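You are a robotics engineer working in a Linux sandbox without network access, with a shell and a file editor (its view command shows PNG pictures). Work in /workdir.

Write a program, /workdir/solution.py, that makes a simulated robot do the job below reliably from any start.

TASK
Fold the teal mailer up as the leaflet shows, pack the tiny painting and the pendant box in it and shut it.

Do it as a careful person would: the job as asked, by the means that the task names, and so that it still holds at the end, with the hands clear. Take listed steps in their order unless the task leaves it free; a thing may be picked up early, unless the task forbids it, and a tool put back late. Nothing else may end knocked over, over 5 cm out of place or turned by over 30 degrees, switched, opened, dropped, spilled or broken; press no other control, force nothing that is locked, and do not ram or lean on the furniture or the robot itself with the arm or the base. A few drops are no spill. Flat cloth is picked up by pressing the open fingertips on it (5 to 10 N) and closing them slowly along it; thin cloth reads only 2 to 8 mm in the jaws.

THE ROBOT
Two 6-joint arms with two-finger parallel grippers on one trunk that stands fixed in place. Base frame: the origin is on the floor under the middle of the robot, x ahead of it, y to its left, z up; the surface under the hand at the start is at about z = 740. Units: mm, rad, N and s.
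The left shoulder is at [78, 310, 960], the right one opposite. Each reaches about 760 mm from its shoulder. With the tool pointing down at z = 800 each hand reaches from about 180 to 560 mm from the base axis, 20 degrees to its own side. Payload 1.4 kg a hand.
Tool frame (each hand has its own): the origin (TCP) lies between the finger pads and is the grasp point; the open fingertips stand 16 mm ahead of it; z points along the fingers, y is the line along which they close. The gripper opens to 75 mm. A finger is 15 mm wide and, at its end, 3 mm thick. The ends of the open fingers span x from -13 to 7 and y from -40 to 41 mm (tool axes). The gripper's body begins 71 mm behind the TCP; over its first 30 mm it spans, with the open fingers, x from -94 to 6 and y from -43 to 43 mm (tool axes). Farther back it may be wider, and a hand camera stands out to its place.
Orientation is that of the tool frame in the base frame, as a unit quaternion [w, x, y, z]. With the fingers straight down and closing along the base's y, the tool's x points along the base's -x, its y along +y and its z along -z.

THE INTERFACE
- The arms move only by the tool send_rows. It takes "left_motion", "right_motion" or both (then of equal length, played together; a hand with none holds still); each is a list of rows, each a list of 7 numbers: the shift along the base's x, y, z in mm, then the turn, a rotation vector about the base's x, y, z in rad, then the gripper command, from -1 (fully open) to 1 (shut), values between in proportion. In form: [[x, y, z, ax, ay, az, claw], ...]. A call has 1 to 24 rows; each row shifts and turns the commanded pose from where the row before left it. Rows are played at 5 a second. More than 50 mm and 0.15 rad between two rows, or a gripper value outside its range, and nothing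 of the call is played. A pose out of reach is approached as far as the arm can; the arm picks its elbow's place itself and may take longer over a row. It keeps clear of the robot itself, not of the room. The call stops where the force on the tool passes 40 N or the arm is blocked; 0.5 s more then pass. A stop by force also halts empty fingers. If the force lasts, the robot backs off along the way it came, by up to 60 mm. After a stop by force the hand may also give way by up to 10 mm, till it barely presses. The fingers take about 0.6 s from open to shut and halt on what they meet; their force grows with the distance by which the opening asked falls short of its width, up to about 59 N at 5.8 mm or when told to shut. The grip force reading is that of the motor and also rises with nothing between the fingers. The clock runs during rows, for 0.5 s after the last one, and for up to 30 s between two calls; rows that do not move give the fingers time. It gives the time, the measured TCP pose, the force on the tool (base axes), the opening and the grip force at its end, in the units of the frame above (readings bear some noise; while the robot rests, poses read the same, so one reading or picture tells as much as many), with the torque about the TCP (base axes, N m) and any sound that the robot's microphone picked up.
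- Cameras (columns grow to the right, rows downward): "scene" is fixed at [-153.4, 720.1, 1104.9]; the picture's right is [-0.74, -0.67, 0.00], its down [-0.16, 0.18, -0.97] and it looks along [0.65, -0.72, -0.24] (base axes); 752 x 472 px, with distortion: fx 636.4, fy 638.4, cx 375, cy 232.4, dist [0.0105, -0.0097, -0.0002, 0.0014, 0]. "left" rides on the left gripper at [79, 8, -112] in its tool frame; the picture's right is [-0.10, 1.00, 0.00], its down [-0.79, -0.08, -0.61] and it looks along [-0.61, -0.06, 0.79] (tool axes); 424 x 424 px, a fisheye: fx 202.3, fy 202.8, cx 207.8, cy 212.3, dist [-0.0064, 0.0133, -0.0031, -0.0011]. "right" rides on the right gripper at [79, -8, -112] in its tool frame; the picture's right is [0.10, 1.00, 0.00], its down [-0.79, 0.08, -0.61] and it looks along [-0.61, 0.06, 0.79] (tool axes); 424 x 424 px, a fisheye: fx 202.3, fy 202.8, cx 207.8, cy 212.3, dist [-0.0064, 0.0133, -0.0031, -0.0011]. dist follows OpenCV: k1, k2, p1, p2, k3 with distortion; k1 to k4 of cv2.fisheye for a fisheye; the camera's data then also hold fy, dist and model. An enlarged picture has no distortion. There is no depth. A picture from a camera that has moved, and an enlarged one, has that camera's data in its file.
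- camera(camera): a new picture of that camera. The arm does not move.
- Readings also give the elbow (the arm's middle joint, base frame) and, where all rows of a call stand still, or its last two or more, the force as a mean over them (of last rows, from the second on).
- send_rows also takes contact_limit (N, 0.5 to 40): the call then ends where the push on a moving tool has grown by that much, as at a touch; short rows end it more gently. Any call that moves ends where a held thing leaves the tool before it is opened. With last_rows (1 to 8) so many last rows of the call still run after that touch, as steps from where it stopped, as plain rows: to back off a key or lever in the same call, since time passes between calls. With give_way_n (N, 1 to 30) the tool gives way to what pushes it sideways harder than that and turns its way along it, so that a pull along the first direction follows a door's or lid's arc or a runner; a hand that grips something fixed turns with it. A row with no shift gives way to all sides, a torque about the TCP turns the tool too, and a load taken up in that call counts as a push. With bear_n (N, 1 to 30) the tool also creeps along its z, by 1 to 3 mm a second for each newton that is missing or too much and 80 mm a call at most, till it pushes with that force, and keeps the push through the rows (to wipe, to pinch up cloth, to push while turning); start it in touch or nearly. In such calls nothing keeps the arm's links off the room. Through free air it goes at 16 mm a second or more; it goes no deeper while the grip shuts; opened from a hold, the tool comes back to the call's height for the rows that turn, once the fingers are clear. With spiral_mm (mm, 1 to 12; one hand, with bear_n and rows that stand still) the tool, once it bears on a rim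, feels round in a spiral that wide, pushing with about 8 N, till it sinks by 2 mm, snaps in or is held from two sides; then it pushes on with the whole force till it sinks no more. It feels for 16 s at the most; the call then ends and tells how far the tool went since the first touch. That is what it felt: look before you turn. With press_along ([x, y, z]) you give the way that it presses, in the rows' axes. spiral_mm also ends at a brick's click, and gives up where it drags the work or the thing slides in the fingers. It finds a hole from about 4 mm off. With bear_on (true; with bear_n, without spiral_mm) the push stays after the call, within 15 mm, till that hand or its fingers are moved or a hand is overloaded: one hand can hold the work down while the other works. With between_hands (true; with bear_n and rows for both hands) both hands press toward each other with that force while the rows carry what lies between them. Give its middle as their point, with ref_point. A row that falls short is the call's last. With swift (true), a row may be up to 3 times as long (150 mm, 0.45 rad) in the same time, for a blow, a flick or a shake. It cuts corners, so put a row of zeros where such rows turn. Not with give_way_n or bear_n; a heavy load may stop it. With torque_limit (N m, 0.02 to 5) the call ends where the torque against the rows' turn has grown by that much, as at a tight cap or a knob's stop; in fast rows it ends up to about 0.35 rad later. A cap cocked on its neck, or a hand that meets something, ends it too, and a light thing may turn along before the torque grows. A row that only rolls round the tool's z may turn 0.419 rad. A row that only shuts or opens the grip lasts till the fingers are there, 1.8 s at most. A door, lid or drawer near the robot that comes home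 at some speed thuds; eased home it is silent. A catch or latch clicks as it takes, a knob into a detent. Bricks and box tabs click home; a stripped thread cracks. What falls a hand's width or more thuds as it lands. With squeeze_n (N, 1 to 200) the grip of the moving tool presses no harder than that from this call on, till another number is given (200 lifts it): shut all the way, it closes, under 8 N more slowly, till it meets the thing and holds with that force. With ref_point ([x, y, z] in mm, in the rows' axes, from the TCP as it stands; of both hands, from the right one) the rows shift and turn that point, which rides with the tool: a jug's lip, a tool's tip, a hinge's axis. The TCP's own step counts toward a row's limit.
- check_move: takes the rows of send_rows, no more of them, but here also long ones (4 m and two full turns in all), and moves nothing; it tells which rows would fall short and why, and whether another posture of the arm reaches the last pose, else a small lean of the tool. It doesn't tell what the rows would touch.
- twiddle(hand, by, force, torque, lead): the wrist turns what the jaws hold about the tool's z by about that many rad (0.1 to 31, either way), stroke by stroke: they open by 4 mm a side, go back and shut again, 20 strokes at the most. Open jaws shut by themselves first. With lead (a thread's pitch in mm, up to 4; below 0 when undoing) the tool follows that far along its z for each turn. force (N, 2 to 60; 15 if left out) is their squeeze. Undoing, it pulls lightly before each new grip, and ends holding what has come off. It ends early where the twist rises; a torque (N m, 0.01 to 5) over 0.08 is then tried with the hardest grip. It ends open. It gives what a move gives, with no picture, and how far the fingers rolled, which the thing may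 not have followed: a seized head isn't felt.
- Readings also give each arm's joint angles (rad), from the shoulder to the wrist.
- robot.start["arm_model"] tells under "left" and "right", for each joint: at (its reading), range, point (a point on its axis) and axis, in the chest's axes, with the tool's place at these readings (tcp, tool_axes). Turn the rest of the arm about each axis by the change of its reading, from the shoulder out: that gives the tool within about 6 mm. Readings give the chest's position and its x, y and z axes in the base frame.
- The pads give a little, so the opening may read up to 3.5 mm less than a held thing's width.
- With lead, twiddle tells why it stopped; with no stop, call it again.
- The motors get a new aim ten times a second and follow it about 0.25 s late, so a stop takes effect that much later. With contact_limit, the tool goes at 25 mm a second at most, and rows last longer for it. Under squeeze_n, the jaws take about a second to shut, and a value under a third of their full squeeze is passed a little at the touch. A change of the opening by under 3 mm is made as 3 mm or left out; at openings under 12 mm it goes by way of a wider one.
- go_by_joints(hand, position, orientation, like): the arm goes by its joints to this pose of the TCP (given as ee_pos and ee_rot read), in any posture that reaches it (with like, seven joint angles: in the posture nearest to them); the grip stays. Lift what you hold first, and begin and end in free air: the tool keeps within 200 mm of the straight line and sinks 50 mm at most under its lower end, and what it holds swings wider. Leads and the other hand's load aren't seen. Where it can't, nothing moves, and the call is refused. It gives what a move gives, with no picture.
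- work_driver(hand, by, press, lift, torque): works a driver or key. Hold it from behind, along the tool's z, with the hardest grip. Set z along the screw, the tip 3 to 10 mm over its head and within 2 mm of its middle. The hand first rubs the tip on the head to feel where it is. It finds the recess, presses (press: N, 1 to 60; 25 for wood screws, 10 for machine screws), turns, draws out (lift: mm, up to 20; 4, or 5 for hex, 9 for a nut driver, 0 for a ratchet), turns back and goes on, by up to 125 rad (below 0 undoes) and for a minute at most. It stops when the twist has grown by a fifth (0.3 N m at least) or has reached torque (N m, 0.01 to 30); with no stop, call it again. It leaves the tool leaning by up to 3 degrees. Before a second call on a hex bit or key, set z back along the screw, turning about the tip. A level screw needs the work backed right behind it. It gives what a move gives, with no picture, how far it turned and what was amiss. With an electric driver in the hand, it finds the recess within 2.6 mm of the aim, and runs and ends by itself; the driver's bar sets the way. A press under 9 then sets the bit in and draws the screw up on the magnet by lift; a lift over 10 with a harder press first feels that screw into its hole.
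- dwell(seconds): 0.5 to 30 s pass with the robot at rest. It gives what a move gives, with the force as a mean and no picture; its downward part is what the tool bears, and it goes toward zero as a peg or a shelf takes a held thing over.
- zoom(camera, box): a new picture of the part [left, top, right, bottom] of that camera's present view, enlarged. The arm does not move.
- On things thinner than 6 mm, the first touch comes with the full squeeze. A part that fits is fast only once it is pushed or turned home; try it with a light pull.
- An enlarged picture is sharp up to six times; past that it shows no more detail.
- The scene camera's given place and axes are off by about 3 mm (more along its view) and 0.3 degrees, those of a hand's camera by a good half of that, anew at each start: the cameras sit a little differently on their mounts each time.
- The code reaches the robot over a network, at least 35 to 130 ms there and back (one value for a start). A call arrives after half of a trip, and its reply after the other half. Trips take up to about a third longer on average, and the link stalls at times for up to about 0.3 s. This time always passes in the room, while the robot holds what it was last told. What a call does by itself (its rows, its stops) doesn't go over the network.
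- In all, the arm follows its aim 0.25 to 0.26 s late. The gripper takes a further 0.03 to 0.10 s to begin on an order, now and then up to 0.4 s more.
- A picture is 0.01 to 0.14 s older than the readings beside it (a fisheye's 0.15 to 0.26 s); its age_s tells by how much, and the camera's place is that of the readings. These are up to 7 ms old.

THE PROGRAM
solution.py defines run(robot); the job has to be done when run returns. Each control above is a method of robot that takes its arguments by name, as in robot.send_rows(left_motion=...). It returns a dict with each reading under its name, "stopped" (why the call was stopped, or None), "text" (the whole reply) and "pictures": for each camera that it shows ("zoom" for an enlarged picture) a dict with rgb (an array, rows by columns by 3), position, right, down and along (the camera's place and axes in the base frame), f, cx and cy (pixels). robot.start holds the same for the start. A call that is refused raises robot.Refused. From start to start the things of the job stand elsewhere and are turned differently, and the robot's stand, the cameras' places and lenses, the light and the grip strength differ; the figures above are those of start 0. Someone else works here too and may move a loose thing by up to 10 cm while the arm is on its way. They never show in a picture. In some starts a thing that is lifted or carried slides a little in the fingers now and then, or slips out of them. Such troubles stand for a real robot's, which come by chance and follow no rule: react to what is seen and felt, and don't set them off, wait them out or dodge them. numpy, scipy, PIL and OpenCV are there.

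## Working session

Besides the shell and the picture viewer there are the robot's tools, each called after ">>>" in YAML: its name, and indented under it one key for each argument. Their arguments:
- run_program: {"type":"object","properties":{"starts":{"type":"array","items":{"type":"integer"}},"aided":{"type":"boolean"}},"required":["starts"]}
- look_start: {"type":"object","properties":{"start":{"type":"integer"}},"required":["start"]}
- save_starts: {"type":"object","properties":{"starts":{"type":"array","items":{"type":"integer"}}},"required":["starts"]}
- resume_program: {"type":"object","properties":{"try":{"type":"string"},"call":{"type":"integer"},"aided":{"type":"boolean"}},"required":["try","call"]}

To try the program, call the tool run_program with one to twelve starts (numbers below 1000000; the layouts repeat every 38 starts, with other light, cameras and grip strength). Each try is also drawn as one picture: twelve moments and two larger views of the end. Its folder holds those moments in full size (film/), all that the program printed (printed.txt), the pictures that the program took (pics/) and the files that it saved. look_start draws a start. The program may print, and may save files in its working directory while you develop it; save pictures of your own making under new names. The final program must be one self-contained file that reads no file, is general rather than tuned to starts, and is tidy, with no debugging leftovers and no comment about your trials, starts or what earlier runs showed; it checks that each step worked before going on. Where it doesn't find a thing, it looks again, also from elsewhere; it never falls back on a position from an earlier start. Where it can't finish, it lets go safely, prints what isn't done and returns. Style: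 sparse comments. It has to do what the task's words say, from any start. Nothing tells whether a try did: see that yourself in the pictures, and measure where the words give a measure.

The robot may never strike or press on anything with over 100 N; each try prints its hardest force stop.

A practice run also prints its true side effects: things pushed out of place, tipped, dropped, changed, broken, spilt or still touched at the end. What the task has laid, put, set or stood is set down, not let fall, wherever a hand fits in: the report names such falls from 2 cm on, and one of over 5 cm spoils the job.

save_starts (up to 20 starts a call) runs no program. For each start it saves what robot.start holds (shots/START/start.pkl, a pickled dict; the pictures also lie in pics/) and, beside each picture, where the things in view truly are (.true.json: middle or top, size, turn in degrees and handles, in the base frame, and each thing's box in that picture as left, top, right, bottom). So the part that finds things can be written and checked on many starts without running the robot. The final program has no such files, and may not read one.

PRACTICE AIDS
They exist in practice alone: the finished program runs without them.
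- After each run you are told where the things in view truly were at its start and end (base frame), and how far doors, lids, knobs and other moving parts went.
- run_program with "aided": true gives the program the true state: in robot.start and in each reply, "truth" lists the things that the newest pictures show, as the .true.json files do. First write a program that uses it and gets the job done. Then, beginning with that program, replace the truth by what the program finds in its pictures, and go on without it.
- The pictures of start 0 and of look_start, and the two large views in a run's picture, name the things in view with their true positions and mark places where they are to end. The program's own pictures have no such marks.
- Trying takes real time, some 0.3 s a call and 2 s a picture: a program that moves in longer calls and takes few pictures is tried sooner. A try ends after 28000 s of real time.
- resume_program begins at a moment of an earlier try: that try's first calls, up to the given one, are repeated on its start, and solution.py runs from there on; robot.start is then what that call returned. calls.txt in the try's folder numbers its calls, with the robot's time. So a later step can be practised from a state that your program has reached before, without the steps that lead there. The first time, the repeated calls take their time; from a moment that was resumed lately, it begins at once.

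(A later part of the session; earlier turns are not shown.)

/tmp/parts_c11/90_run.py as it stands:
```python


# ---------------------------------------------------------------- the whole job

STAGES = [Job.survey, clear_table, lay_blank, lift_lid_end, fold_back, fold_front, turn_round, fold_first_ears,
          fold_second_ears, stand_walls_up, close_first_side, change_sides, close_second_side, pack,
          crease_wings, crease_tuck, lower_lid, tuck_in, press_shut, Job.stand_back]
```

```bash
cd /workdir && cat parts/80_sides.py parts/85_shut.py parts/90_run.py
```

```text
# ---------------------------------------------------------------- ears and side walls
# The mailer faces the robot, and each hand's x points to its own side.

def fold_ear(hand, name, heights, azimuths):
    """Sweep an ear inward."""
    job, name, path = hand.job, hand.own(name), []
    for a in range(-30, 150, 8):
        azimuth = np.interp(a, [0, 135], azimuths)
        path.append(Pose(hand.spot(name, 120, np.interp(a, [70, 146], heights), 7, a), tool(azimuth + 90, azimuth, 55)))
    aside = 8 * np.sign(heights[0])
    hand.hover(shifted(path[0], vec(55, aside, 20)))
    hand.go(shifted(path[0], vec(8, aside, 0)), rows=5)
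    hand.go(*path, step=12)
    job.peek('ear')  #D
    job.body.wait(12)
    hand.hover(*path[:10:-3], shifted(path[10], vec(60, 0, 30)), step=12)
    job.look({name: 82})
    if agreement(job.views, job.mailer.but({name: 0})) > agreement(job.views, job.mailer) + 30:
        job.mailer = job.mailer.but({name: 0})


def ears_folded(hand):
    return all(hand.job.mailer[hand.own(name)] for name in ('back ear', 'front ear'))


def fold_ears(hand):
    for name, heights, azimuths in 2 * [('back ear', (81, 70), (-5, -40)), ('front ear', (-73, -73), (-20, -15))]:
        if not hand.job.mailer[hand.own(name)]:
            fold_ear(hand, name, heights, azimuths)
    require(ears_folded(hand), 'an ear still stands out')


def leaning(out, front):
    """Fingers that close across the side wall, the wrist leant outward and toward the robot."""
    return turn(Y, out) @ tool(90, -90, front)


def astride(x, z, out, width, force=(0, 0)):
    """Fingers on both sides of the side wall, the inner one at x and z."""
    return by_finger(vec(x, -10, z), leaning(out, 31), width, -X, vec(force[0], 0, force[1]))


def side_is(hand, angles):
    return all(hand.job.mailer[name] == angle for name, angle in side_angles(hand.flip, *angles).items())


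def raise_side(hand, holder, lift):
    """While the holder lifts the mailer, get under this side's flaps and stand them up."""
    R, hold = leaning(50, 10), holder.goal()
    hand.hover(at(245, -15, 70, R))
    hand.go(at(240, -15, 14, R), rows=3)
    holder.follow(lift)
    hand.job.peek('lifted')  #D
    hand.go(at(190, -15, 16, R), rows=3)
    path = [Pose(on_wall(X, 88.3, 102, a, 5) - 15 * Y,
                 leaning(np.interp(a, [20, 90], [50, 40]), np.interp(a, [20, 70], [10, 31]))) for a in range(20, 93, 6)]
    go({holder: [hold], hand: path[:1]}, rows=5)
    hand.job.peek('side 20')  #D
    hand.go(*path, step=12)
    hand.job.look(side_angles(hand.flip, *UPRIGHT))
    require(side_is(hand, UPRIGHT), 'a side wall did not come up')


def roll_side(hand, width):
    """Roll the inner wall over the top of the outer one till it is level."""
    hand.follow([astride(85 - 39 * sin(a) + 4 * cos(a), 60 + 39 * cos(a) + 4 * sin(a), 40 - 19 * a / 90,
                         min(width, 1.6 * a), (-1.8 * cos(a), -1.8 * sin(a))) for a in np.arange(0, 91, 7.5)])
    hand.job.peek('rolled')  #D


def catch_side(hand):
    """Push up a side wall that has been rolled before and has sprung open."""
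    hand.hover(astride(125, 120, 40, 66))
    hand.go(astride(105, 82, 40, 66), astride(44, 74, 40, 66, (-1.5, 0)), step=6)


def pull_back_wall(hand):
    """Bring the back wall upright by its ear, so that both ears come within the fingers' reach."""
    path = [Pose(on_wall(Y, 54, 34, angle, -27) + 85 * X, leaning(0, lean))
            for angle, lean in np.linspace((hand.job.mailer['back'], 45), (91, 55), 7)]
    hand.hover(at(110, -10, 100, path[0].R, 44), shifted(path[0], vec(7, -10, 35), 44))
    hand.go(shifted(path[0], 7 * X, 44), rows=4)
    hand.go(path[0], rows=8, squeeze_n=8)
    hand.track(path[1:])
    hand.job.peek('pulled')  #D
    hand.job.body.wait(6)
    hand.go(shifted(path[-1], 7 * X, 44), rows=4)


def clasp(hand):
    """Pinch both of this side's ears and wipe them down till the back wall stands just short of upright."""
    job, R, lead = hand.job, leaning(0, 50), NONE
    hand.go(at(92, 16, 27, R, 44), rows=4)
    hand.go(at(85, 16, 27, R), rows=8, squeeze_n=6)
    require(norm(hand.pose().p - hand.goal().p) < 9, 'the fingers did not get round both ears')
    job.mailer = job.mailer.but({'back': 82})
    for _ in range(6):
        job.look({'front': 88})
        missing = 89.5 - job.mailer['back']
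        if missing < 2.5:
            break
        goal = swung(hand.pose(), 54 * Y, X, min(missing, 10))
        lead = hand.settle(Pose(goal.p, R, force=-4 * Z), lead)
        job.peek('wiped')  #D
        job.mailer = job.mailer.but({'back': job.mailer['back'] + 0.6 * missing})
    require(-2 < missing < 4, 'the back wall does not stand upright')
    hand.go(hand.pose()._replace(R=R, width=0, force=-3 * Z), rows=3)
    hand.go(hand.goal(), rows=4, squeeze_n=22)
    job.peek('clasped')  #D


def lead_down(hand):
    """Lead the inner wall down into the mailer, with the other finger outside."""
    down = 0, -1
    hand.go(astride(47, 60, 19, 52, down), astride(47, 55, 17, 50, down), astride(48, 46, 13, 49, down), step=3)
    hand.go(astride(52, 20, 0, 42, down), step=5)
    hand.go(astride(55, 6, -2, 42, (0, -2)), step=4)
    hand.job.peek('floor')  #D


def seat_tabs(hand):
    """Pinch the inner wall home at the floor, then wipe it down so that its tabs click into the slots."""
    R, body = leaning(-2, 31), hand.job.body
    clicks = body.clicks
    for _ in range(3):
        hand.go(astride(62, 6, -2, 30, (0, -1)), step=3, squeeze_n=40)
        hand.go(at(85, -10, 6, R, force=-Z), rows=8)
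        hand.job.peek('pinched')  #D
        hand.go(at(85, -10, 6, R), rows=4, squeeze_n=4)
        hand.go(at(85, -10, 8, R, 24), rows=4)
        hand.go(at(85, -10, 26, R, 24), rows=3)
        hand.go(at(85, -10, 26, R), rows=7, squeeze_n=6)
        hand.track([at(85, -10, z, R, force=-force * Z) for z, force in np.linspace((24, 4), (14, 9), 4)])
        hand.job.peek('seated')  #D
        hand.go(hand.pose()._replace(R=R, width=0, force=-3 * Z), rows=3)
        hand.go(shifted(hand.goal(), width=24), rows=4)
        if body.clicks > clicks:
            break
    hand.hover(at(85, -30, 90, R, 24), rows=4)


def press_edge(hand):
    R = tool(180, -15, 55)
    hand.hover(at(95, -20, 100, R))
    hand.go(at(73, -5, 72, R), rows=3)
    for force in 5, 12:
        hand.go(at(73, -5, 61, R, force=-force * Z), rows=4)
    hand.go(at(73, -5, 64, R), rows=3)
    hand.hover(at(90, -20, 100, R), rows=3)


def on_lid(length, lean, gap=0.0, x=0.0):
    """A point `gap` outside the lid, which leans in from the upright by `lean`."""
    return vec(x, 54 - length * sin(lean) + gap * cos(lean), 60.5 + length * cos(lean) + gap * sin(lean))


def hold_side(hand):
    R = leaning(0, 50)
    hand.hover(at(85, -30, 95, R, 34))
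    hand.go(at(85, -8, 50, R, 34), at(85, -8, 30, R, 34), rows=3)
    hand.pinch(at(85, -8, 30, R), 'the side wall', rows=4, squeeze_n=30)
    hand.go(at(85, -8, 30, R, force=-5 * Z), rows=3)
    hand.job.look()


def leave_side(hand):
    grip = hand.pose()._replace(R=hand.goal().R, width=0)
    hand.go(grip, rows=3)
    hand.go(grip._replace(width=30), rows=4)
    hand.hover(at(85, -10, 95, grip.R, 30), at(170, -60, 130, tool(180, 0, 40), 30))


def bend_lid_back(hand):
    """Take the lid's wings out of the side walls' way."""
    job, R = hand.job, tool(115, -65, 58)
    start = job.mailer.lean
    before = Pose(on_lid(82, start, -25, 60), R)
    hand.hover(shifted(before, vec(50, -40, 0)), before)
    hand.go(*(Pose(on_lid(82, lean, -3, 60), R) for lean in ramp(start, -30, 6)), step=12)
    job.peek('lid back')  #D
    job.body.wait(5)
    hand.hover(Pose(on_lid(82, 0, -25, 60), R), at(200, -40, 150, leaning(30, 20)))
    job.look({'lid': -3})


def close_side(hand, holder, pivot, tilt):
    job, hold = hand.job, holder.goal()
    if job.mailer[hand.own('inner')] > 30:
        catch_side(hand)
    else:
        raise_side(hand, holder, [swung(shifted(hold), pivot * X, Y, a) for a in np.linspace(0, tilt, 5)])
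        roll_side(hand, 66)
    lead_down(hand)
    seat_tabs(hand)
    job.look(side_angles(hand.flip, *LATCHED))
    if side_is(hand, LATCHED):
        press_edge(hand)
    leave_side(holder)
    job.look()


def fold_first_ears(job):
    hold_front(job.main)
    fold_ears(job.other)
    leave_front(job.main)
    job.look({'front': 82})


def fold_second_ears(job):
    hold_front(job.other)
    fold_ears(job.main)


def stand_walls_up(job):
    pull_back_wall(job.main)
    clasp(job.main)
    leave_front(job.other)
    job.look()
    require(job.mailer['front'] > 80, 'the front wall fell back')
    bend_lid_back(job.other)


def close_first_side(job):
    close_side(job.other, job.main, 214, 8)


def close_second_side(job):
    bring_home(job.other)
    hold_side(job.other)
    close_side(job.main, job.other, 90, 12)


# ---------------------------------------------------------------- packing and shutting

def pack_item(job, arm, name):
    body = job.body
    way = pick_up(job, arm, name, PACKING_WAYS)
    if not way:
        park(job, arm, name)
        way = pick_up(job, arm, name, PACKING_WAYS)
    require(way, f'the {name} is out of reach')
    lifted = arm.goal()
    job.way_back[arm] = [shifted(lifted, -18 * Z)]
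    job.look()
    mailer = job.mailer
    inside = Item(name, mailer.origin + mailer.axes @ vec(-31 * arm.side, 4, CARD), mailer['yaw'] + 90)
    place = item_grip(inside, way, 0)
    beside = shifted(place, 24 * Z + mailer.axes @ vec(-140 * arm.side, -10, 0))
    body.move({arm: [beside._replace(p=vec(*beside.p[:2], lifted.p[2]))]}, step=15)
    require(holds(arm, name), f'the {name} slipped out')
    job.way_back[arm] = [shifted(beside, 50 * Z), shifted(beside, -(24 + CARD) * Z)]
    body.move({arm: [shifted(beside, 50 * Z), shifted(place, 74 * Z + mailer.axes @ (-10 * Y))]}, step=15)
    job.peek('over')  #D
    carried = holds(arm, name)
    if carried:
        body.move({arm: [shifted(place, 30 * Z), place]}, step=8)
        body.move({arm: [shifted(place, width=arm.opening + 8)]}, rows=4)
        job.peek('set')  #D
        body.move({arm: [drawn_back(shifted(place, 30 * Z), 60, arm.width)]}, step=12)
    del job.way_back[arm]
    body.swing({arm: sided(arm, vec(350, -220, 900), 0, 180, 25)})
    if not carried:
        # It fell either into the mailer or beside it.
        with suppress(Trouble):
            spot_item(job, name)
            return
    job.packed.add(name)


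def pack(job):
    """Set the goods side by side in the mailer."""
    bring_home(job.main)
    job.stand_back()
    for arm, name in goods_arms(job):
        if name not in job.packed:
            pack_item(job, arm, name)
    job.look()


def wing_grip(lean, fold, force=NONE):
    """Fingers on a wing that is folded in by `fold`, with the lid leaning in by `lean`."""
    along, inward = vec(0, -sin(lean), cos(lean)), vec(0, -cos(lean), -sin(lean))
    out = X * cos(fold) + inward * sin(fold)
    R = tool_along(-along * cos(50) - out * sin(50), along * sin(50) - out * cos(50))
    return Pose(on_lid(58, lean, x=77) + 24 * out, R, force=force)


def on_tuck(lean, angle, length, x, gap=2.0):
    """A point `gap` outside the tuck, which stands at `angle` from the upright."""
    return on_lid(104.5, lean, x=x) + length * vec(0, -sin(angle), cos(angle)) + gap * vec(0, cos(angle), sin(angle))


def tuck_grip(lean, angle):
    out = vec(0, -sin(angle), cos(angle))
    return Pose(on_tuck(lean, angle, 24, 35, 0), tool_along(-out * cos(20) - X * sin(20), out * sin(20) - X * cos(20)))


def crease_wings(job):
    bring_home(job.main)
    hands = job.main, job.other
    before = [job.mailer[hand.own('wing')] for hand in hands]
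    grips = {hand: wing_grip(job.mailer.lean, fold) for hand, fold in zip(hands, before)}
    go({hand: [at(185, -10, 150, tool(180, 0, 50), 40), drawn_back(grips[hand], 65, 40)] for hand in hands},
       squeeze_n=ANY_SQUEEZE)
    go({hand: [drawn_back(grips[hand], 0, 40)] for hand in hands}, rows=4)
    go({hand: [grips[hand], wing_grip(0, fold)] for hand, fold in zip(hands, before)}, rows=4, squeeze_n=4)
    job.peek('pinched')  #D
    for hand in hands:
        hand.pinch(hand.goal(), 'a wing')
    for folds, rows, seconds in ((20, 105), 16, 6), ((105, 45), 16, 6), ((58, 58), 8, 0.5):
        follow({hand: [wing_grip(0, fold, -2 * Z) for fold in np.linspace(a, b, rows)]
                for hand, a, b in zip(hands, before, folds)})
        job.peek('wings')  #D
        job.body.wait(seconds)
        before = folds
    job.mailer = job.mailer.but({('wing', 1): 57, ('wing', -1): 57})


def let_go(hand, distance):
    grip = hand.goal()
    hand.go(drawn_back(grip, 0, 30), rows=3)
    hand.hover(drawn_back(grip, distance, 30))


def crease_tuck(job):
    main, other = job.main, job.other
    let_go(main, 70)
    other.go(wing_grip(15, 58), rows=3)
    first = 15, 15 + job.mailer['tuck']
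    grip = tuck_grip(*first)
    main.hover(drawn_back(grip, 65, 40))
    main.go(drawn_back(grip, 0, 40), rows=4)
    main.pinch(grip, 'the tuck', rows=3, squeeze_n=4)
    job.peek('tuck held')  #D
    for start, end, rows, seconds in (first, (-22, 84), 16, 10), ((-22, 84), (12, 74), 8, 0.5):
        way = np.linspace(start, end, rows)
        follow({main: [tuck_grip(*angles) for angles in way], other: [wing_grip(lean, 58) for lean, _ in way]})
        job.peek('tuck')  #D
        job.body.wait(seconds)
    let_go(main, 55)
    main.hover(at(170, -30, 190, tool(150, -20, 55), 30))
    other.follow([wing_grip(lean, 58, -3 * Z) for lean in (16, 20, 24, 27)])
    job.body.wait(4)
    other.go(wing_grip(15, 58), rows=3)
    let_go(other, 70)
    job.look({'lid': 5, 'tuck': 57})


def flaps_creased(job):
    return job.mailer['tuck'] > 40 and all(job.mailer['wing', side] for side in (1, -1))


def fork(lean, x, inward=0.0, down=0.0):
    """Open fingers from the side: the lower one at x, for the wing, and the upper one over the tuck's crease."""
    fingers = tool(90, -15, 56)[:, 2]
    R, width = tool_along(fingers, Y - fingers * fingers[1]), np.interp(lean, [20, 52], [FULL_WIDTH, 55])
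    apart = -np.sign(R[2, 1]) * width * R[:, 1]
    upper = on_lid(104.5, lean, x=x - apart[0]) + vec(0, np.interp(lean, [5, 18], [-10, -8]), np.interp(lean, [3, 20], [7, 3]))
    return Pose(upper + apart / 2, R, width, vec(-inward, 0, -down))


def wings_are_in(job):
    return job.mailer.lean > 40 and all(job.mailer['wing', side] > 80 for side in (1, -1))


def lower_lid(job):
    """Lead the lid down by the tuck's crease while both wings are pushed inside the walls."""
    hands, lean = (job.main, job.other), job.mailer.lean
    first = max(lean, 18)
    go({hand: [shifted(fork(lean, 150), 24 * Z)] for hand in hands}, squeeze_n=ANY_SQUEEZE)
    go({hand: [shifted(fork(lean, 104), 22 * Z)] for hand in hands}, step=12)
    for path in ([fork(a, 104, 0, 2) for a in np.linspace(lean, first, 7)],
                 [fork(first, x, inward, 2) for x, inward in np.linspace((100, 0.3), (75, 2), 7)],
                 [fork(a, 75, 2, np.interp(a, [18, 45], [2, 1.4])) for a in ramp(first, 50, 3)]):
        follow({hand: path for hand in hands})
        job.peek('forks')  #D
    job.look({'lid': 47, ('wing', 1): 88, ('wing', -1): 88})
    for _ in range(2):
        if 30 < job.mailer.lean < 46:
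            missing = on_lid(104.5, 50) - on_lid(104.5, job.mailer.lean)
            go({hand: [shifted(hand.goal(), missing, force=hand.goal().force)] for hand in hands}, rows=4)
            job.look()
    require(wings_are_in(job), 'the wings did not go in')
    go({hand: [shifted(hand.goal(), 22 * X, force=-1.3 * Z)] for hand in hands}, rows=4)
    job.peek('forks')  #D


def over_ridge(lean, bend, tilt=0, push=0.0, press=0.0, gap=8):
    """Fingers astride the crease between lid and tuck: the front one on the tuck, the other `gap` off the lid."""
    across, outside = vec(0, cos(tilt), sin(tilt)), vec(0, cos(lean), sin(lean))
    front, down = on_tuck(lean, lean + bend, 30, -12), np.cross(across, X)
    width = min(FULL_WIDTH, (on_lid(0, lean, gap) - front) @ outside / (across @ outside))
    R = tool_along(down * cos(22) - X * sin(22), -X * cos(22) - down * sin(22))
    return Pose(front + width / 2 * across - 2 * down, R, width, vec(0, push, -press))


def take_ridge(job):
    """The main hand takes the lid over, and the other steadies the mailer."""
    main, other, R = job.main, job.other, tool(90, -10, 55)
    main.go(shifted(main.goal(), vec(55, 0, 14)), rows=3)
    above = shifted(over_ridge(50, 70), vec(10, 0, 42))
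    main.hover(above._replace(p=vec(110, -15, 175)), above)
    job.look()
    main.go(over_ridge(job.mailer.lean, job.mailer['tuck'], press=0.8), rows=5)
    job.peek('taken')  #D
    other.hover(shifted(other.goal(), vec(60, 0, 12)), rows=3)
    job.look()
    other.hover(at(125, -10, 85, R))
    other.go(at(85, -10, 72, R), at(85, -10, 64, R, force=-15 * Z), rows=4)
    job.look()


def tuck_in(job):
    """Push the tuck under the lid, and lower it behind the front wall."""
    main = job.main

    def lead_on(first, last, rows, lead):
        return main.track([over_ridge(*step) for step in np.linspace(first, last, rows)], lead, sideways=False)

    lead = lead_on((job.mailer.lean, job.mailer['tuck'] + 4, 0, 0.8, 1.5, 8), (50, 114, 3, 3.2, 1.5, 4), 10, NONE)
    job.peek('bent')  #D
    job.look({'tuck': 114})
    lead = lead_on((51, 116, 5, 2.3, 2, 2), (58, 116, 12, 0.6, 2.5, 1.5), 6, lead)
    job.peek('entering')  #D
    lean, missing = 58, 14
    for _ in range(3):
        lead = lead_on((lean + 2, 116, lean - 44, 0.4, 2.5, 1.5), (lean + missing, 114, 26, 0.2, 2.5, 1.5), 6, lead)
        job.peek('entered')  #D
        job.look({'lid': 68, 'tuck': 110})
        lean, missing = lean + missing, min(70 - job.mailer.lean, 8)
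        if missing < 4:
            break


def leave_ridge(job):
    """Let the tuck spring against the wall, while the finger on the lid presses on."""
    main, other = job.main, job.other
    grip = main.pose()._replace(R=main.goal().R)
    finger, level = grip.p + grip.width / 2 * vec(0, cos(26), sin(26)), over_ridge(45, 62).R
    press = [by_finger(swung(grip._replace(p=finger), on_lid(0, 0), X, a).p, level, FULL_WIDTH, Y, -4 * Z)
             for a in range(2, 20, 3)]
    main.go(press[0], rows=4)
    job.peek('freed')  #D
    main.follow(press[1:])
    job.peek('lowered')  #D
    main.hover(shifted(press[0], 40 * Z), rows=3)
    other.go(shifted(other.goal(), 2 * Z), rows=3)
    other.hover(shifted(other.goal(), vec(65, 0, 35)))
    job.look({'lid': 82, 'tuck': 95})


def tuck_is_in(job):
    return job.mailer.lean > 63 and job.mailer['tuck'] > np.interp(job.mailer.lean, [80, 90], [84, 76])


def is_shut(job):
    return job.mailer.lean > 85 and tuck_is_in(job) and wings_are_in(job)


def shut_lid(job):
    main, R = job.main, tool(180, -20, 35)
    if not wings_are_in(job):
        lower_lid(job)
    if not tuck_is_in(job):
        take_ridge(job)
        tuck_in(job)
        leave_ridge(job)
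    require(tuck_is_in(job), 'the tuck missed the inside of the front wall')
    main.hover(Pose(on_lid(85, 70, 25), R))
    main.follow([Pose(on_lid(85, lean, 3), R, force=-np.interp(lean, [70, 90], [2, 8]) * Z) for lean in range(72, 93, 3)])
    job.body.wait(15)
    main.hover(at(30, -30, 120, R), rows=4)
    job.stand_back()
    job.look({'lid': 90, 'tuck': 90})


# ---------------------------------------------------------------- the whole job

Task = namedtuple('Task', 'name done steps')
TASKS = [
    Task('finding the mailer', lambda job: job.items, [Job.survey]),
    Task('setting the goods aside', lambda job: len(job.parked) == len(GOODS), [clear_table]),
    Task('the back wall', lambda job: job.mailer['back'] > 70, [lay_blank, lift_lid_end, fold_back]),
    Task('the front wall', lambda job: job.mailer['front'] > 70, [fold_front]),
    Task('the ears', lambda job: ears_folded(job.other), [fold_first_ears]),
    Task('the first side wall', lambda job: side_is(job.other, LATCHED),
         [fold_second_ears, stand_walls_up, close_first_side]),
    Task('the second side wall', lambda job: side_is(job.main, LATCHED), [close_second_side]),
    Task('packing', lambda job: len(job.packed) == len(GOODS), [pack]),
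    Task('the wings and the tuck', flaps_creased, [crease_wings, crease_tuck]),
    Task('shutting the lid', is_shut, [shut_lid])]


def carry_out(job, task):
    """Work at a task till it is seen to be done, starting afresh after a mishap. Tells whether it is done."""
    for _ in range(4):
        try:
            for step in task.steps:
                step(job)
            require(task.done(job), 'it did not come out right')
            return True
        except (Trouble, job.body.robot.Refused) as trouble:
            print(f'Trouble with {task.name}: {trouble}.')
            job.note('trouble', trouble)  #D
        with suppress(Trouble, job.body.robot.Refused):
            job.withdraw()
            if job.items:
                job.look()
        if task.done(job):
            return True
    return False


def run(robot):
    job = Job(robot)
    for number, task in enumerate(TASKS):
        if not carry_out(job, task):
            print('Not done: ' + ', '.join(task.name for task in TASKS[number:]) + '.')
            return
    print('The mailer is folded, packed and shut.')
```

```bash
cd /workdir && cat parts/75_walls.py parts/50_hand.py
```

```text
# ---------------------------------------------------------------- back and front walls
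# The lid lies to the main hand's side, and the hands' x points to the robot.
# Card springs back, so each crease is bent well past its angle and held there for a while.

def hold_down(hand, x, y, R, force, height):
    hand.fly(at(x, y, height, R))
    hand.go(at(x, y, 18, R), rows=5)
    hand.go(at(x, y, 5, R, force=-force * Z), rows=4)


def lift_lid_end(job):
    """Drag the tuck's end upward by friction, which leaves the lid standing off the table."""
    main, other = job.main, job.other
    R = tool(180, 90, 5)

    def edge(y, z, force=NONE):
        return by_finger(vec(0, y, z), R, FULL_WIDTH, Y, force)

    def lifted():
        return job.mailer.spot('tuck', 0, 270)[2] > TABLE + 14

    for push in 6, 7.5, 9, 9:
        main.fly(edge(280, 40))
        job.look()
        hold_down(other, 0, -20, tool(180, -85, 55), 1.7 * push, 60)
        if lifted():
            return
        main.hover(edge(280, 12), rows=3)
        main.go(edge(279, 0, -0.7 * Z), edge(270.3, 0, vec(0, -2, -0.5)), rows=3)
        hold = other.goal()
        go({main: [edge(270.3, 0, vec(0, -0.7 * push, -0.5))],
            other: [shifted(hold, force=hold.force + 0.35 * push * Y)]}, rows=3)
        path = []
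        for z in 0.3, 0.6, 1, 1.5, 2, 3, 4.5, 7, 10, 14, 19, 25, *range(32, 113, 8):
            y = np.interp(z, [0, 12, 32, 52, 72, 83, 93, 102, 112], [270.3, 269.8, 267.3, 262.5, 255.8, 251.8, 245.8, 239, 230])
            path.append(edge(y, z, -push * min(1, 0.7 + z / 60) * vec(0, cos(0.18 * z), sin(0.18 * z))))
        main.follow(path)
        job.peek('flicked')  #D
        top = main.pose().p + FULL_WIDTH / 2 * Y
        go({main: [edge(top[1] + 8, top[2] + 8)], other: [hold]}, rows=3)
        main.hover(edge(292, top[2]), rows=3)
        job.look({'lid': 8, 'tuck': 1})
        if lifted():
            return
        other.go(shifted(other.goal(), 55 * Z))
    raise Trouble('the lid could not be lifted')


def fold_back(job):
    """Get under the lid, follow it down to the back wall and bend that over."""
    main = job.main
    low, flat = tool(180, 90, 55), tool(180, 90, 68)
    main.hover(at(0, 295, 25, low))
    main.go(at(0, 290, 7, low), at(0, 255, 7, low), rows=3)
    main.go(at(0, 245, 35, low), at(0, 225, 80, flat), at(0, 195, 118, flat), at(0, 165, 105, flat),
            at(0, 128, 42, flat), Pose(on_wall(Y, 54, 74, 24, 4), flat), step=20)
    job.peek('in')  #D
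    path = [Pose(on_wall(Y, 54, np.interp(a, [28, 60], [74, 52]), a, 4), tool(180, 90, np.interp(a, [30, 140], [68, 15])))
            for a in range(28, 147, 6)]
    main.go(*path, step=15)
    main.go(Pose(on_wall(Y, 54, 52, 146, 4), path[-1].R, force=vec(0, -3, -4)), rows=4)
    job.peek('pressed')  #D
    job.body.wait(15)
    main.hover(*path[:3:-3], at(0, 140, 35, low), at(0, 230, 50, low))
    job.other.hover(shifted(job.other.goal(), 55 * Z), at(-30, -150, 40, tool(180, -90, 55)))
    job.look({'back': 80, 'lid': 14})


def round_lid(hand):
    """Pass the standing lid on the robot's side."""
    hand.hover(at(190, 40, 240, tool(180, 0, 35)), at(170, 10, 130, tool(180, -5, 35)))


def fold_front(job):
    """Rock the blank back by its tuck, get under the front wall and bend that over."""
    main, other = job.main, job.other
    R, low = tool(180, 0, 35), tool(180, -90, 55)
    grip = Pose(main.spot('tuck', 0, 242), turn(X, job.mailer.lean + job.mailer['tuck']) @ R)
    other.fly(at(-30, -150, 40, low))
    main.hover(at(40, 200, 240, tool(180, 40, 40), 60), drawn_back(grip, 70, 60))
    main.go(shifted(grip, width=60), rows=4)
    main.pinch(grip, 'the tuck', rows=3, squeeze_n=25)
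    rock = [swung(grip, 54 * Y, X, -a) for a in range(0, 31, 3)]
    main.go(*rock, step=12)
    job.peek('rocked')  #D
    other.go(at(-30, -135, 6, low), rows=3)
    other.go(at(-30, -88, 3, low), rows=5)
    main.go(*rock[:2:-1], step=12)
    main.go(shifted(rock[3], width=60), rows=3)
    main.go(drawn_back(rock[3], 70, 60))
    round_lid(main)
    job.look({'front': 8})
    hold_down(main, 5, 12, tool(180, -5, 35), 16, 70)
    hold, path = main.goal(), []
    for a in range(8, 143, 4):
        push = np.interp(a, [8, 25, 125, 140], [1.5, 3, 2.5, 5]) * vec(0, sin(a), cos(a))
        path.append(Pose(on_wall(-Y, 54, 47, a, 4) - 25 * X, low, force=push))
    follow({other: path, main: [shifted(hold, force=hold.force - pose.force[1] / 2 * Y) for pose in path]})
    job.peek('pressed')  #D
    job.body.wait(15)
    follow({other: [shifted(pose) for pose in path[:10:-4]] + [at(-25, -110, 60, low)], main: [hold]})
    other.hover(at(0, -230, 120, tool(180, -90, 30)))
    main.hover(shifted(hold, 95 * Z))
    job.look({'front': 80})


def front_grip(hand, x, angle, force=NONE):
    return Pose(hand.spot('front', x, -86, bent=angle), turn(X, 90 - angle) @ tool(180, 0, 40), force=force)


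def work_place(job):
    return Mailer({'x': work_distance(job, 430, 200), 'yaw': job.mailer['yaw'] + wrap(-90 - job.mailer['yaw'])})


def astray(job, distance, angle):
    place = work_place(job)
    return norm(job.mailer.origin - place.origin) > distance or abs(job.mailer['yaw'] - place['yaw']) > angle


def hold_front(hand):
    """Take the front wall, bring the mailer before the robot, facing it, and hold it there."""
    job, start, end = hand.job, hand.job.mailer, work_place(hand.job)
    aside = np.interp(start['x'], [365, 400], [0, 35])  # keeps the hand's camera off the platform
    grip = front_grip(hand, aside, start['front'])
    if hand.goal().p[1] > 60:
        round_lid(hand)
    hand.hover(shifted(grip, 45 * Z, 40))
    hand.go(shifted(grip, width=40), rows=4)
    hand.pinch(grip, 'the front wall', rows=3, squeeze_n=45)
    if astray(job, 15, 4):
        path, count = [], max(norm(end.origin - start.origin) / 6, abs(end['yaw'] - start['yaw']) / 3.75)
        for t in np.linspace(0, 1, int(count) + 3)[1:]:
            job.mailer = start.but({name: start[name] + t * (end[name] - start[name]) for name in ('x', 'y', 'yaw')})
            path.append(hand.to_room(shifted(grip, 3 * Z)))
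        job.body.play({hand.arm: path})
    hand.go(front_grip(hand, aside, 88, -6 * Z), rows=3)
    job.look({'front': 88})
    require(not astray(job, 30, 10), 'the mailer did not come along')
    for each in job.main, job.other:
        each.flip = -each.arm.side


def leave_front(hand):
    grip = hand.pose()._replace(R=hand.goal().R, width=30)
    hand.go(grip, rows=3)
    hand.hover(shifted(grip, vec(45, 0, 70)), at(200, -60, 130, tool(180, 0, 40)))


def bring_home(hand):
    if astray(hand.job, 25, 7):
        hold_front(hand)
        leave_front(hand)
        hand.job.look()


# ---------------------------------------------------------------- hands at the mailer

class Hand:
    """An arm at work in the mailer's frame, which is mirrored in x if `flip` is -1."""

    def __init__(self, job, arm, flip):
        self.job, self.arm, self.flip = job, arm, flip

    def axes(self):
        return self.job.mailer.axes * (self.flip, 1, 1)

    def to_room(self, pose):
        axes = self.axes()
        R = axes @ pose.R * (1, self.flip, 1)
        return Pose(self.job.mailer.origin + axes @ pose.p, R, pose.width, axes @ pose.force)

    def from_room(self, pose):
        axes = self.axes().T
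        R = axes @ pose.R * (1, self.flip, 1)
        return Pose(axes @ (pose.p - self.job.mailer.origin), R, pose.width, axes @ pose.force)

    def goal(self):
        return self.from_room(self.arm.goal())

    def pose(self):
        return self.from_room(self.arm.pose())

    def spot(self, name, x, y, gap=0.0, bent=None):
        """A point of the flat blank, `gap` outside its panel, as that lies now or when bent to an angle."""
        mailer = self.job.mailer if bent is None else self.job.mailer.but({name: bent})
        return (mailer.spot(name, self.flip * x, y, gap) - mailer.origin) @ self.axes()

    def own(self, name):
        """The name of a panel on this hand's side."""
        return name, self.flip

    def go(self, *poses, **options):
        go({self: poses}, **options)

    def follow(self, poses, **options):
        follow({self: poses}, **options)

    def track(self, poses, lead=NONE, sideways=True):
        """Follow a path against a load, leading the hand by as much as it lags. Gives the last lead."""
        for pair in zip(poses[::2], poses[1::2]):
            self.follow([pose._replace(p=pose.p + lead) for pose in pair])
            lead = np.clip(lead + 0.7 * (pair[1].p - self.pose().p) * (sideways, 1, 1), -20, 20)
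        return lead

    def settle(self, pose, lead=NONE):
        """Creep up to a pose against a load. Gives the lead that holds it."""
        for _ in range(8):
            lead = self.track([pose] * 2, lead)
            if abs(pose.p[2] - self.pose().p[2]) < 0.7 and norm(pose.p - self.pose().p) < 2:
                break
        return lead

    def hover(self, *poses, **options):
        """A straight move of the empty hand that ends in free air."""
        self.go(*poses, squeeze_n=ANY_SQUEEZE, **options)
        self.job.body.arrive([self.arm])
        self.await_fingers()

    def fly(self, pose):
        self.job.body.swing({self.arm: self.to_room(pose)}, squeeze_n=ANY_SQUEEZE)
        self.await_fingers()

    def pinch(self, pose, what, **options):
        self.go(pose, **options)
        self.await_fingers()
        require(0.7 < self.arm.opening < 12, f'the fingers missed {what}')

    def await_fingers(self):
        for _ in range(3):
            if abs(self.arm.opening - self.arm.width) > 5:
                self.job.body.wait(0.5)


def in_room(paths):
    return {hand.arm: [hand.to_room(pose) for pose in poses] for hand, poses in paths.items()}


def go(keys, **options):
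    next(iter(keys)).job.body.move(in_room(keys), **options)


def follow(paths, **options):
    next(iter(paths)).job.body.play(in_room(paths), **options)


def at(x, y, z, R, width=0.0, force=NONE):
    return Pose(vec(x, y, z), R, width, force)


def by_finger(p, R, width, side, force=NONE):
    """The pose that puts one fingertip, the one toward `side`, at p."""
    return Pose(p - np.sign(R[:, 1] @ side) * width / 2 * R[:, 1], R, width, force)


def shifted(pose, by=NONE, width=None, force=NONE):
    return Pose(pose.p + by, pose.R, pose.width if width is None else width, force)


def drawn_back(pose, distance, width):
    return shifted(pose, -distance * pose.R[:, 2], width)


def swung(pose, centre, axis, degrees):
    R = turn(axis, degrees)
    return pose._replace(p=centre + R @ (pose.p - centre), R=R @ pose.R)


def on_wall(outward, hinge, radius, angle, gap):
    """A point `gap` outside a wall that is raised by `angle`."""
    along, out = outward * cos(angle) + Z * sin(angle), outward * sin(angle) - Z * cos(angle)
    return hinge * outward + CARD / 2 * Z + radius * along + gap * out


def sided(arm, p, horn, azimuth, lean, width=0.0):
    """A pose in the room, given as for the right arm and mirrored for the left."""
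    s = -arm.side
    return Pose(p * vec(1, s, 1), tool(s * horn, s * azimuth, lean), width)
```

```bash
cd /workdir && cat ed.py && cat drive.py 2>/dev/null | head -120; ls dev; cat solution.py; cat bk.py; cat itm.py
```

```text
"""ed(file, (old,new), ...) with uniqueness check"""
import glob
def ed(part,*pairs):
    f=glob.glob('/workdir/parts/%s*'%part)[0]; s=open(f).read()
    for a,b in pairs:
        assert s.count(a)==1,(s.count(a),a); s=s.replace(a,b)
    open(f,'w').write(s)
__pycache__
box.py
cam.py
dr3.py
draw.py
drive.py
exp.py
harness.py
hook.py
kin.py
lab.py
lk.py
model.py
motion.py
rb.py
resume.json
steps.py
track.py
wrapper.py
import sys; sys.path[:0]=['/workdir/dev','/workdir']
import src, drive
def run(robot): drive.drive(robot,src,troubles=3)
import sys,glob,pickle,re; sys.path[:0]=['/workdir/dev']
import hook
for d in sorted(sum((glob.glob('runs/%s*'%p) for p in sys.argv[1].split(',')),[])):
    L={l['n']:l for l in pickle.load(open(d+'/looks.pkl','rb'))} if glob.glob(d+'/looks.pkl') else {}
    T={}; cur={}
    for e in hook.read(d):
        for t in e[3].get('truth') or []:
            if 'now' in t: cur[t['name'][12:]]=t['now']
        T[e[0]]=dict(cur)
    out=[]; stage=''
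    for l in open(d+'/log.txt'):
        if ' == ' in l: stage=l.split()[2]; continue
        m=re.match(r'(\d+)\s+(peek|look) (\w*)',l)
        if not m: continue
        n=int(m[1]); t=T[n]
        if stage=='stand_walls_up':
            if m[2]=='look' and n in L: out.append('%.1f/%.1f'%(L[n]['est']['back'],t['back wall']))
            elif m[3]=='clasped': out.append('| C%.1f'%t['back wall'])
        if stage.startswith('close') and m[3]=='rolled':
            out.append('R%.1f f%.1f t%.0f'%(t['back wall'],t['front wall'],min([v for k,v in t.items() if 'top' in k and v>20] or [0])))
    if out: print(d[5:].replace('start',''),' '.join(out))
"""re-run the close-up item searches of runs offline"""
import sys,glob,pickle,re,os; sys.path[:0]=['/workdir/dev','/workdir']
os.environ['OMP_NUM_THREADS']='1'
import hook, drive, src as S, numpy as np
from src import *
from multiprocessing import Pool
def one(d):
    rec=hook.read(d); F=hook.files(d,rec); R={e[0]:e[3] for e in rec}; St=sorted(glob.glob(d+'/state_*.pkl'),key=lambda f:int(f.split('_')[-1][:-4])); o=[]
    for l in open(d+'/log.txt'):
        m=re.match(r'(\d+)\s+item (.*) (\[.*?\]) (\S+) t',l)
        if not m or int(m[1])<int(St[0].split('_')[-1][:-4]): continue
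        n,name,c=int(m[1]),m[2],np.array(eval(m[3]))
        job=pickle.load(open([f for f in St if int(f.split('_')[-1][:-4])<n][-1],'rb'))[0]
        V=[job.eyes.view(Shot(hook.with_rgb(d,k,R[k],F)['pictures'][a.name],a,read_joints(R[n-2],a.name)),job.mailer.origin) for k,a in zip((n-1,n),job.body.arms)]
        it=find_item(name,V,job.mailer,job.open_table()); s,al=S.SC; s=np.where(al,s,-9); near=np.linalg.norm(GRID[...,:2]-c[:2],axis=-1)<75
        o.append((name,s[near].max(),s[~near].max(),d[5:],n,it and round(norm(it.p[:2]-c[:2]))))
    return o
D=[d for p in sys.argv[1].split(',') for d in sorted(glob.glob('runs/%s*'%p)) if glob.glob(d+'/state_*')]
with Pool(2) as p: O=sum(p.map(one,D,1),[])
for name in GOODS:
    o=[x[1:] for x in O if x[0]==name]; print(name,len(o))
    for k in (lambda x:x[0]),(lambda x:-x[1]),(lambda x:-(x[4] or 99)): print('  ',' | '.join('%.2f %.2f %s %s %s'%x for x in sorted(o,key=k)[:5]))
```

```bash
cd /workdir && cat parts/10_base.py
```

```text
"""Fold the teal mailer, pack the painting and the pendant box in it, and shut it.

Units are mm, N, s and degrees; joint angles are in rad.
"""
from collections import namedtuple
from contextlib import suppress
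from itertools import islice

import cv2
import numpy as np
from scipy import ndimage

TABLE = 740.0
X, Y, Z = np.eye(3)
NONE = np.zeros(3)


class Trouble(Exception):
    """A step did not come out as planned."""


def require(condition, complaint):
    if not condition:
        raise Trouble(complaint)


# ---------------------------------------------------------------- geometry

def vec(*values):
    return np.array(values, float)


def norm(v):
    return float(np.linalg.norm(v))


def unit(v):
    return v / norm(v)


def sin(degrees):
    return np.sin(np.radians(degrees))


def cos(degrees):
    return np.cos(np.radians(degrees))


def wrap(degrees, period=360):
    return (degrees + period / 2) % period - period / 2


def heading(degrees):
    return vec(cos(degrees), sin(degrees), 0)


def bearing(v):
    return np.degrees(np.arctan2(v[1], v[0]))


def matrix(rotation_vector):
    return cv2.Rodrigues(np.asarray(rotation_vector, float))[0]


def rotvec(R):
    return cv2.Rodrigues(R)[0].ravel()


def quaternion(R):
    v = rotvec(R)
    return np.r_[np.cos(norm(v) / 2), np.sin(norm(v) / 2) * unit(v)].tolist()


def turn(axis, degrees):
    return matrix(np.radians(degrees) * axis)


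def ramp(start, end, step):
    """Even steps from start to end, both included."""
    return np.linspace(start, end, int(np.ceil(abs(end - start) / step)) + 1)


# ---------------------------------------------------------------- arms
# The hand's place is the point midway between its fingertips. Its "horn" is the bulge of
# the gripper along the tool's -x; the camera sits on the opposite side.

JOINT_RANGE = np.array([[-2.583, 3.019], [-1.536, 2.059], [0.035, 3.054],
                        [-1.536, 1.536], [0.035, 3.107], [-2.059, 2.059]])
JOINT_STIFFNESS = vec(80, 80, 80, 10, 10, 10) * 1000
JOINT_FRICTION, LOAD_FRICTION = np.radians([0.43, 0.16, 0.15, 0.51, 0.62, 0.59]), 0.13
JOINT_SAG = np.radians([0, 0, -0.2, 0, 0, 0])
BACKLASH = np.radians([0.12, 0.07, 0.02, 0.07, 0.1, 0.12])
# An arm's errors: joint offsets, the hand's tilt, the wrist's shift and its gradient, the camera's seat.
USUAL_ERROR = np.r_[np.radians([0, 0.2, 0.25, 0.55, 0, 0, 0, -0.8, 0]), 1, 1.3, 2.7,
                    1.5, -0.9, -4.6, 0, 1, 1.2, 2.2, 0.9, 1.5, 1.2, 0, -1.2, 0, 0, 0]
ERROR_SPREAD = np.r_[np.radians([0.2, 0.2, 0.2, 1.5, 1.5, 1.5, 0.2, 0.4, 0.05]), 5.4, 3.8, 1,
                     [0.75] * 9, [1.7] * 3, [0.0035] * 3]
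UPPER_ARM, FOREARM = 264.0, np.hypot(245, 60)
WRIST_TO_TIP = vec(44, 0, 182.3)
TIP_AHEAD = 16.0
FULL_WIDTH, ANY_SQUEEZE = 75.0, 200
DOWN = np.diag([-1.0, 1, -1])
TOOL_BALLS = np.array([[0, 0, -8, 10], [-15, 0, -45, 32], [-20, 35, -100, 32], [-20, -35, -100, 32],
                       [-68, 35, -100, 32], [-68, -35, -100, 32], [-44, 0, -145, 40], [79, 0, -128, 22]])

Pose = namedtuple('Pose', 'p R width force', defaults=(0.0, NONE))


def tool(horn, azimuth=0, lean=0):
    """Fingers down with the horn toward `horn`, then the wrist leant toward `azimuth`."""
    return turn(heading(azimuth + 90), lean) @ turn(Z, horn) @ DOWN


def tool_along(fingers, horn):
    z, x = unit(fingers), -unit(horn)
    return np.stack([x, np.cross(z, x), z], 1)


def arm_base(side):
    return vec(60, 300 * side, 960)


def links(side, q):
    """Shoulder, elbow, forearm's end, wrist, fingertips and the tool's orientation."""
    R = matrix(-side * q[0] * Z)
    shoulder = arm_base(side) + 20 * R[:, 0]
    R = R @ matrix(q[1] * Y)
    elbow = shoulder + UPPER_ARM * R[:, 2]
    R = R @ matrix((q[2] - np.pi / 2) * Y)
    end = elbow + R @ vec(245, 0, 60)
    R = R @ matrix((q[3] - np.pi / 2) * Y)
    wrist = end - 74 * R[:, 2]
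    R = R @ matrix(side * (q[4] - np.pi / 2) * X) @ matrix(side * q[5] * Z) @ DOWN
    return shoulder, elbow, end, wrist, wrist + R @ WRIST_TO_TIP, R


def forward(side, q):
    return links(side, q)[-2:]


def inverse(side, p, R):
    """Joint angles for a pose and their least margin to a limit, negative if out of reach."""
    wrist = p - R @ WRIST_TO_TIP - arm_base(side)
    swing = np.arctan2(wrist[1], wrist[0])
    M = matrix(-swing * Z) @ R @ DOWN
    roll, pitch = -np.arcsin(np.clip(M[1, 2], -1, 1)), np.arctan2(M[0, 2], M[2, 2])
    N = (matrix(pitch * Y) @ matrix(roll * X)).T @ M
    out = np.hypot(wrist[0], wrist[1]) - 20 + 74 * np.sin(pitch)
    up = wrist[2] + 74 * np.cos(pitch)
    span = np.hypot(out, up)
    bend = np.arccos(np.clip((span ** 2 - UPPER_ARM ** 2 - FOREARM ** 2) / (2 * UPPER_ARM * FOREARM), -1, 1))
    q2 = np.arctan2(out, up) - np.arctan2(FOREARM * np.sin(bend), UPPER_ARM + FOREARM * np.cos(bend))
    q3 = bend + np.arctan2(60, 245)
    q = vec(-side * swing, q2, q3, pitch + np.pi - q2 - q3, np.pi / 2 + side * roll,
            side * np.arctan2(N[1, 0], N[0, 0]))
    return q, min(np.min(q - JOINT_RANGE[:, 0]), np.min(JOINT_RANGE[:, 1] - q), (UPPER_ARM + FOREARM - span) / 100)


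def torques(side, q, force):
    """The joint torques that carry the arm, and those that push the fingertips with a force."""
    def work(q):
        _, elbow, end, wrist, p, R = links(side, q)
        return vec((3.8 * elbow + 27.3 * end + 3.1 * wrist + 667 * R[:, 2])[2], force @ p)

    return (np.array([work(q + d) for d in 1e-5 * np.eye(6)]) - work(q)).T / 1e-5


def arm_balls(side, q):
    """Centres and radii of balls that cover the hand and forearm."""
    _, elbow, end, wrist, p, R = links(side, q)
    arm = [wrist, end, (2 * end + elbow) / 3, (end + 2 * elbow) / 3, elbow]
    return np.vstack([p + TOOL_BALLS[:, :3] @ R.T, arm]), np.r_[TOOL_BALLS[:, 3], [42] * 5]


def platform_gap(centres, radii):
    return np.min(np.linalg.norm(centres - np.clip(centres, (-85, -440, 815), (158, 440, 860)), axis=1) - radii)


def clearance(side, q):
    """The gap between the arm and the table or the robot's own platform."""
    centres, radii = arm_balls(side, q)
    return min(np.min(centres[:, 2] - TABLE - radii), platform_gap(centres, radii))


def read_joints(reading, name):
    return np.delete(np.array(reading[name + '_joint angles'], float), 2)


def read_pose(reading, name):
    w, *axis = reading[name + '_ee_rot']
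    R = matrix(2 * np.arctan2(norm(axis), w) * unit(vec(*axis)))
    return np.array(reading[name + '_ee_pos']) + TIP_AHEAD * R[:, 2], R


def blend(a, b, t):
    R = matrix(t * rotvec(b.R @ a.R.T)) @ a.R
    return Pose(a.p + t * (b.p - a.p), R, a.width + t * (b.width - a.width), a.force + t * (b.force - a.force))


class Arm:
    """Turns true hand poses into commands that allow for the arm's errors, friction and softness."""

    def __init__(self, name, reading):
        self.name, self.side = name, 1 if name == 'left' else -1
        self.error = USUAL_ERROR
        self.read(reading)
        self.width = self.opening
        self.rest()
        self.sent, self.adrift = read_pose(reading, name), False

    def read(self, reading):
        self.q = read_joints(reading, self.name)
        self.opening = reading[self.name + '_gripper_width']

    def rest(self):
        self.aim, self.command, self.way, self.force = self.q, self.q, np.zeros(6), NONE

    def distortion(self):
        """The hand's tilt, and the matrix and shift that take the wrist to where it truly is."""
        mirror = vec(1, self.side, 1)
        gradient = self.error[12:21].reshape(3, 3) / 200
        shift = mirror * (self.error[9:12] - gradient @ vec(300, 200, 1000))
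        return matrix(self.error[6:9] * mirror * self.side), np.eye(3) + gradient * np.outer(mirror, mirror), shift

    def place(self, q):
        tilt, stretch, shift = self.distortion()
        *_, wrist, _, R = links(self.side, q + self.error[:6])
        return stretch @ wrist + shift + tilt @ R @ WRIST_TO_TIP, tilt @ R

    def joints(self, pose):
        tilt, stretch, shift = self.distortion()
        wrist, R = np.linalg.solve(stretch, pose.p - pose.R @ WRIST_TO_TIP - shift), tilt.T @ pose.R
        q, margin = inverse(self.side, wrist + R @ WRIST_TO_TIP, R)
        return q - self.error[:6], margin

    def reach(self, pose):
        return self.joints(pose)[1]

    def link_angles(self):
        return self.q - BACKLASH * self.way

    def pose(self):
        return Pose(*self.place(self.link_angles()), self.opening)

    def goal(self):
        return Pose(*self.place(self.aim), self.width, self.force)

    def steer(self, pose):
        """Take a pose as the next aim and give the joint command that leads there."""
        aim = self.joints(pose)[0]
        self.way = np.clip(self.way + (aim - self.aim) / np.radians(0.12), -1, 1)
        self.aim, self.width, self.force = aim, pose.width, pose.force
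        weight, push = torques(self.side, aim, pose.force) / JOINT_STIFFNESS
        friction = JOINT_FRICTION + LOAD_FRICTION * np.abs(weight + push)
        command = aim + JOINT_SAG + push + self.way * (friction + BACKLASH)
        self.command = np.clip(command, JOINT_RANGE[:, 0] + 0.005, JOINT_RANGE[:, 1] - 0.005)
        return self.command, pose.width

    def trim(self):
        """In free air, take up the drift between the robot's commanded place and the sum of the rows."""
        miss = links(self.side, self.link_angles())[3] - links(self.side, self.aim)[3]
        self.sent = self.sent[0] + 0.2 * miss + 0.6 * (miss - np.clip(miss, -4, 4)), self.sent[1]

    def row(self, command, width):
        (p0, R0), (p, R) = self.sent, forward(self.side, command)
        self.sent = p, R
        shift = p - p0 - TIP_AHEAD * (R[:, 2] - R0[:, 2])
        return np.r_[shift, rotvec(R @ R0.T), np.clip(1 - 2 * width / FULL_WIDTH, -1, 1)]


class Body:
    """Both arms, moved together."""

    def __init__(self, robot):
        self.robot = robot
        self.left, self.right = self.arms = [Arm(name, robot.start) for name in ('left', 'right')]
        self.clicks = 0

    def note(self, reply):
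        for arm in self.arms:
            arm.read(reply)
        self.clicks += str(reply.get('heard', '')).count('click')

    def wait(self, seconds):
        self.note(self.robot.dwell(seconds=seconds))

    def arrive(self, arms):
        """Come to rest after a free move, and square the robot's commanded poses with the ones kept here."""
        self.wait(0.5)
        for arm in arms:
            if not arm.adrift:
                arm.trim()
                continue
            p, R = forward(arm.side, arm.command)
            with suppress(self.robot.Refused):
                self.note(self.robot.go_by_joints(hand=arm.name, position=(p - TIP_AHEAD * R[:, 2]).tolist(),
                                                  orientation=quaternion(R), like=np.insert(arm.q, 2, 0).tolist()))
                arm.sent, arm.adrift = (p, R), False

    def send(self, commands, **options):
        """Play joint commands. Gives the number of the one at which the call was stopped, if it was."""
        rows, source = {arm: [] for arm in commands}, []
        for i, step in enumerate(zip(*commands.values())):
            step = [arm.row(*command) for arm, command in zip(commands, step)]
            parts = 1 + int(max(max(norm(row[:3]) / 49, norm(row[3:6]) / 0.148) for row in step))
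            source += [i] * parts
            for arm, row in zip(commands, step):
                rows[arm] += [[*(row[:6] / parts).tolist(), float(row[6])]] * parts
        for first in range(0, len(source), 24):
            motions = {arm.name + '_motion': rows[arm][first:first + 24] for arm in rows}
            reply = self.robot.send_rows(**motions, **options)
            self.note(reply)
            for arm in commands:
                if arm.name + ' hand out of reach' in reply['text']:
                    arm.adrift = True
                    if first + 24 >= len(source):
                        arm.sent = forward(arm.side, arm.q + arm.command - arm.aim)
            stopped = reply['stopped']
            if stopped:
                for arm in self.arms:
                    arm.sent, arm.adrift = forward(arm.side, arm.q), True
                if 'left the tool' in stopped:
                    return source[min(first + int(stopped.split()[3]) - 1, len(source) - 1)]
            if stopped or 'would meet' in reply['text']:
                for arm in self.arms:
                    arm.rest()
                raise Trouble(stopped.split(';')[0] if stopped else 'the robot is in its own way')
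        return None

    def play(self, paths, **options):
        """Play one pose a row for each arm."""
        for arm, path in paths.items():
            require(min(arm.reach(pose) for pose in path) >= 0, f'the {arm.name} hand cannot reach')
        count = max(len(path) for path in paths.values())
        commands = {arm: [arm.steer(pose) for pose in path + path[-1:] * (count - len(path))]
                    for arm, path in paths.items()}
        for _ in range(4):
            stop = self.send(commands, **options)
            if stop is None:
                return
            # A stop for a slipping grip drops the commands of both arms: take them up again.
            commands = {arm: commands[arm][stop:] if arm in commands else [(arm.command, arm.width)] * (count - stop)
                        for arm in self.arms}
            count, options = count - stop, {}
        raise Trouble('the grip keeps slipping')

    def move(self, keys, step=25, rows=1, **options):
        """Straight moves through each arm's poses, with at least `rows` rows to each."""
        paths = {arm: [arm.goal()] for arm in keys}
        for i in range(max(len(poses) for poses in keys.values())):
            legs = {arm: (paths[arm][-1], poses[min(i, len(poses) - 1)]) for arm, poses in keys.items()}
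            length = max(max(norm(b.p - a.p) / step, norm(rotvec(b.R @ a.R.T)) / 0.1) for a, b in legs.values())
            count = max(rows, int(np.ceil(length)))
            for arm, (a, b) in legs.items():
                paths[arm] += [blend(a, b, (k + 1) / count) for k in range(count)]
        self.play({arm: path[1:] for arm, path in paths.items()}, **options)

    def swing(self, goals, step=35, **options):
        """Free moves by the joints, arched where the hand would otherwise sag below its ends."""
        paths = {}
        for arm, goal in goals.items():
            q0, (q1, margin) = arm.aim, arm.joints(goal)
            require(margin >= 0, f'the {arm.name} hand cannot reach')
            poses = [arm.place(q0 + t * (q1 - q0)) for t in np.linspace(0, 1, 9)]
            length = max(max(norm(b[0] - a[0]) / step, norm(rotvec(b[1] @ a[1].T)) / 0.13)
                         for a, b in zip(poses, poses[1:]))
            times = np.linspace(0, 1, 3 + int(8 * length))[1:]
            wanted = min(clearance(arm.side, q0), clearance(arm.side, q1), 50) - 5
            for arch in np.arange(0, 0.5, 0.04):
                path = [q0 + t * (q1 - q0) - 4 * t * (1 - t) * arch * vec(0, 1, 0, 0, 0, 0) for t in times]
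                if min(clearance(arm.side, q) for q in path) > wanted:
                    break
            paths[arm] = [Pose(*arm.place(q), goal.width) for q in path]
        self.play(paths, **options)
        self.arrive(goals)
```

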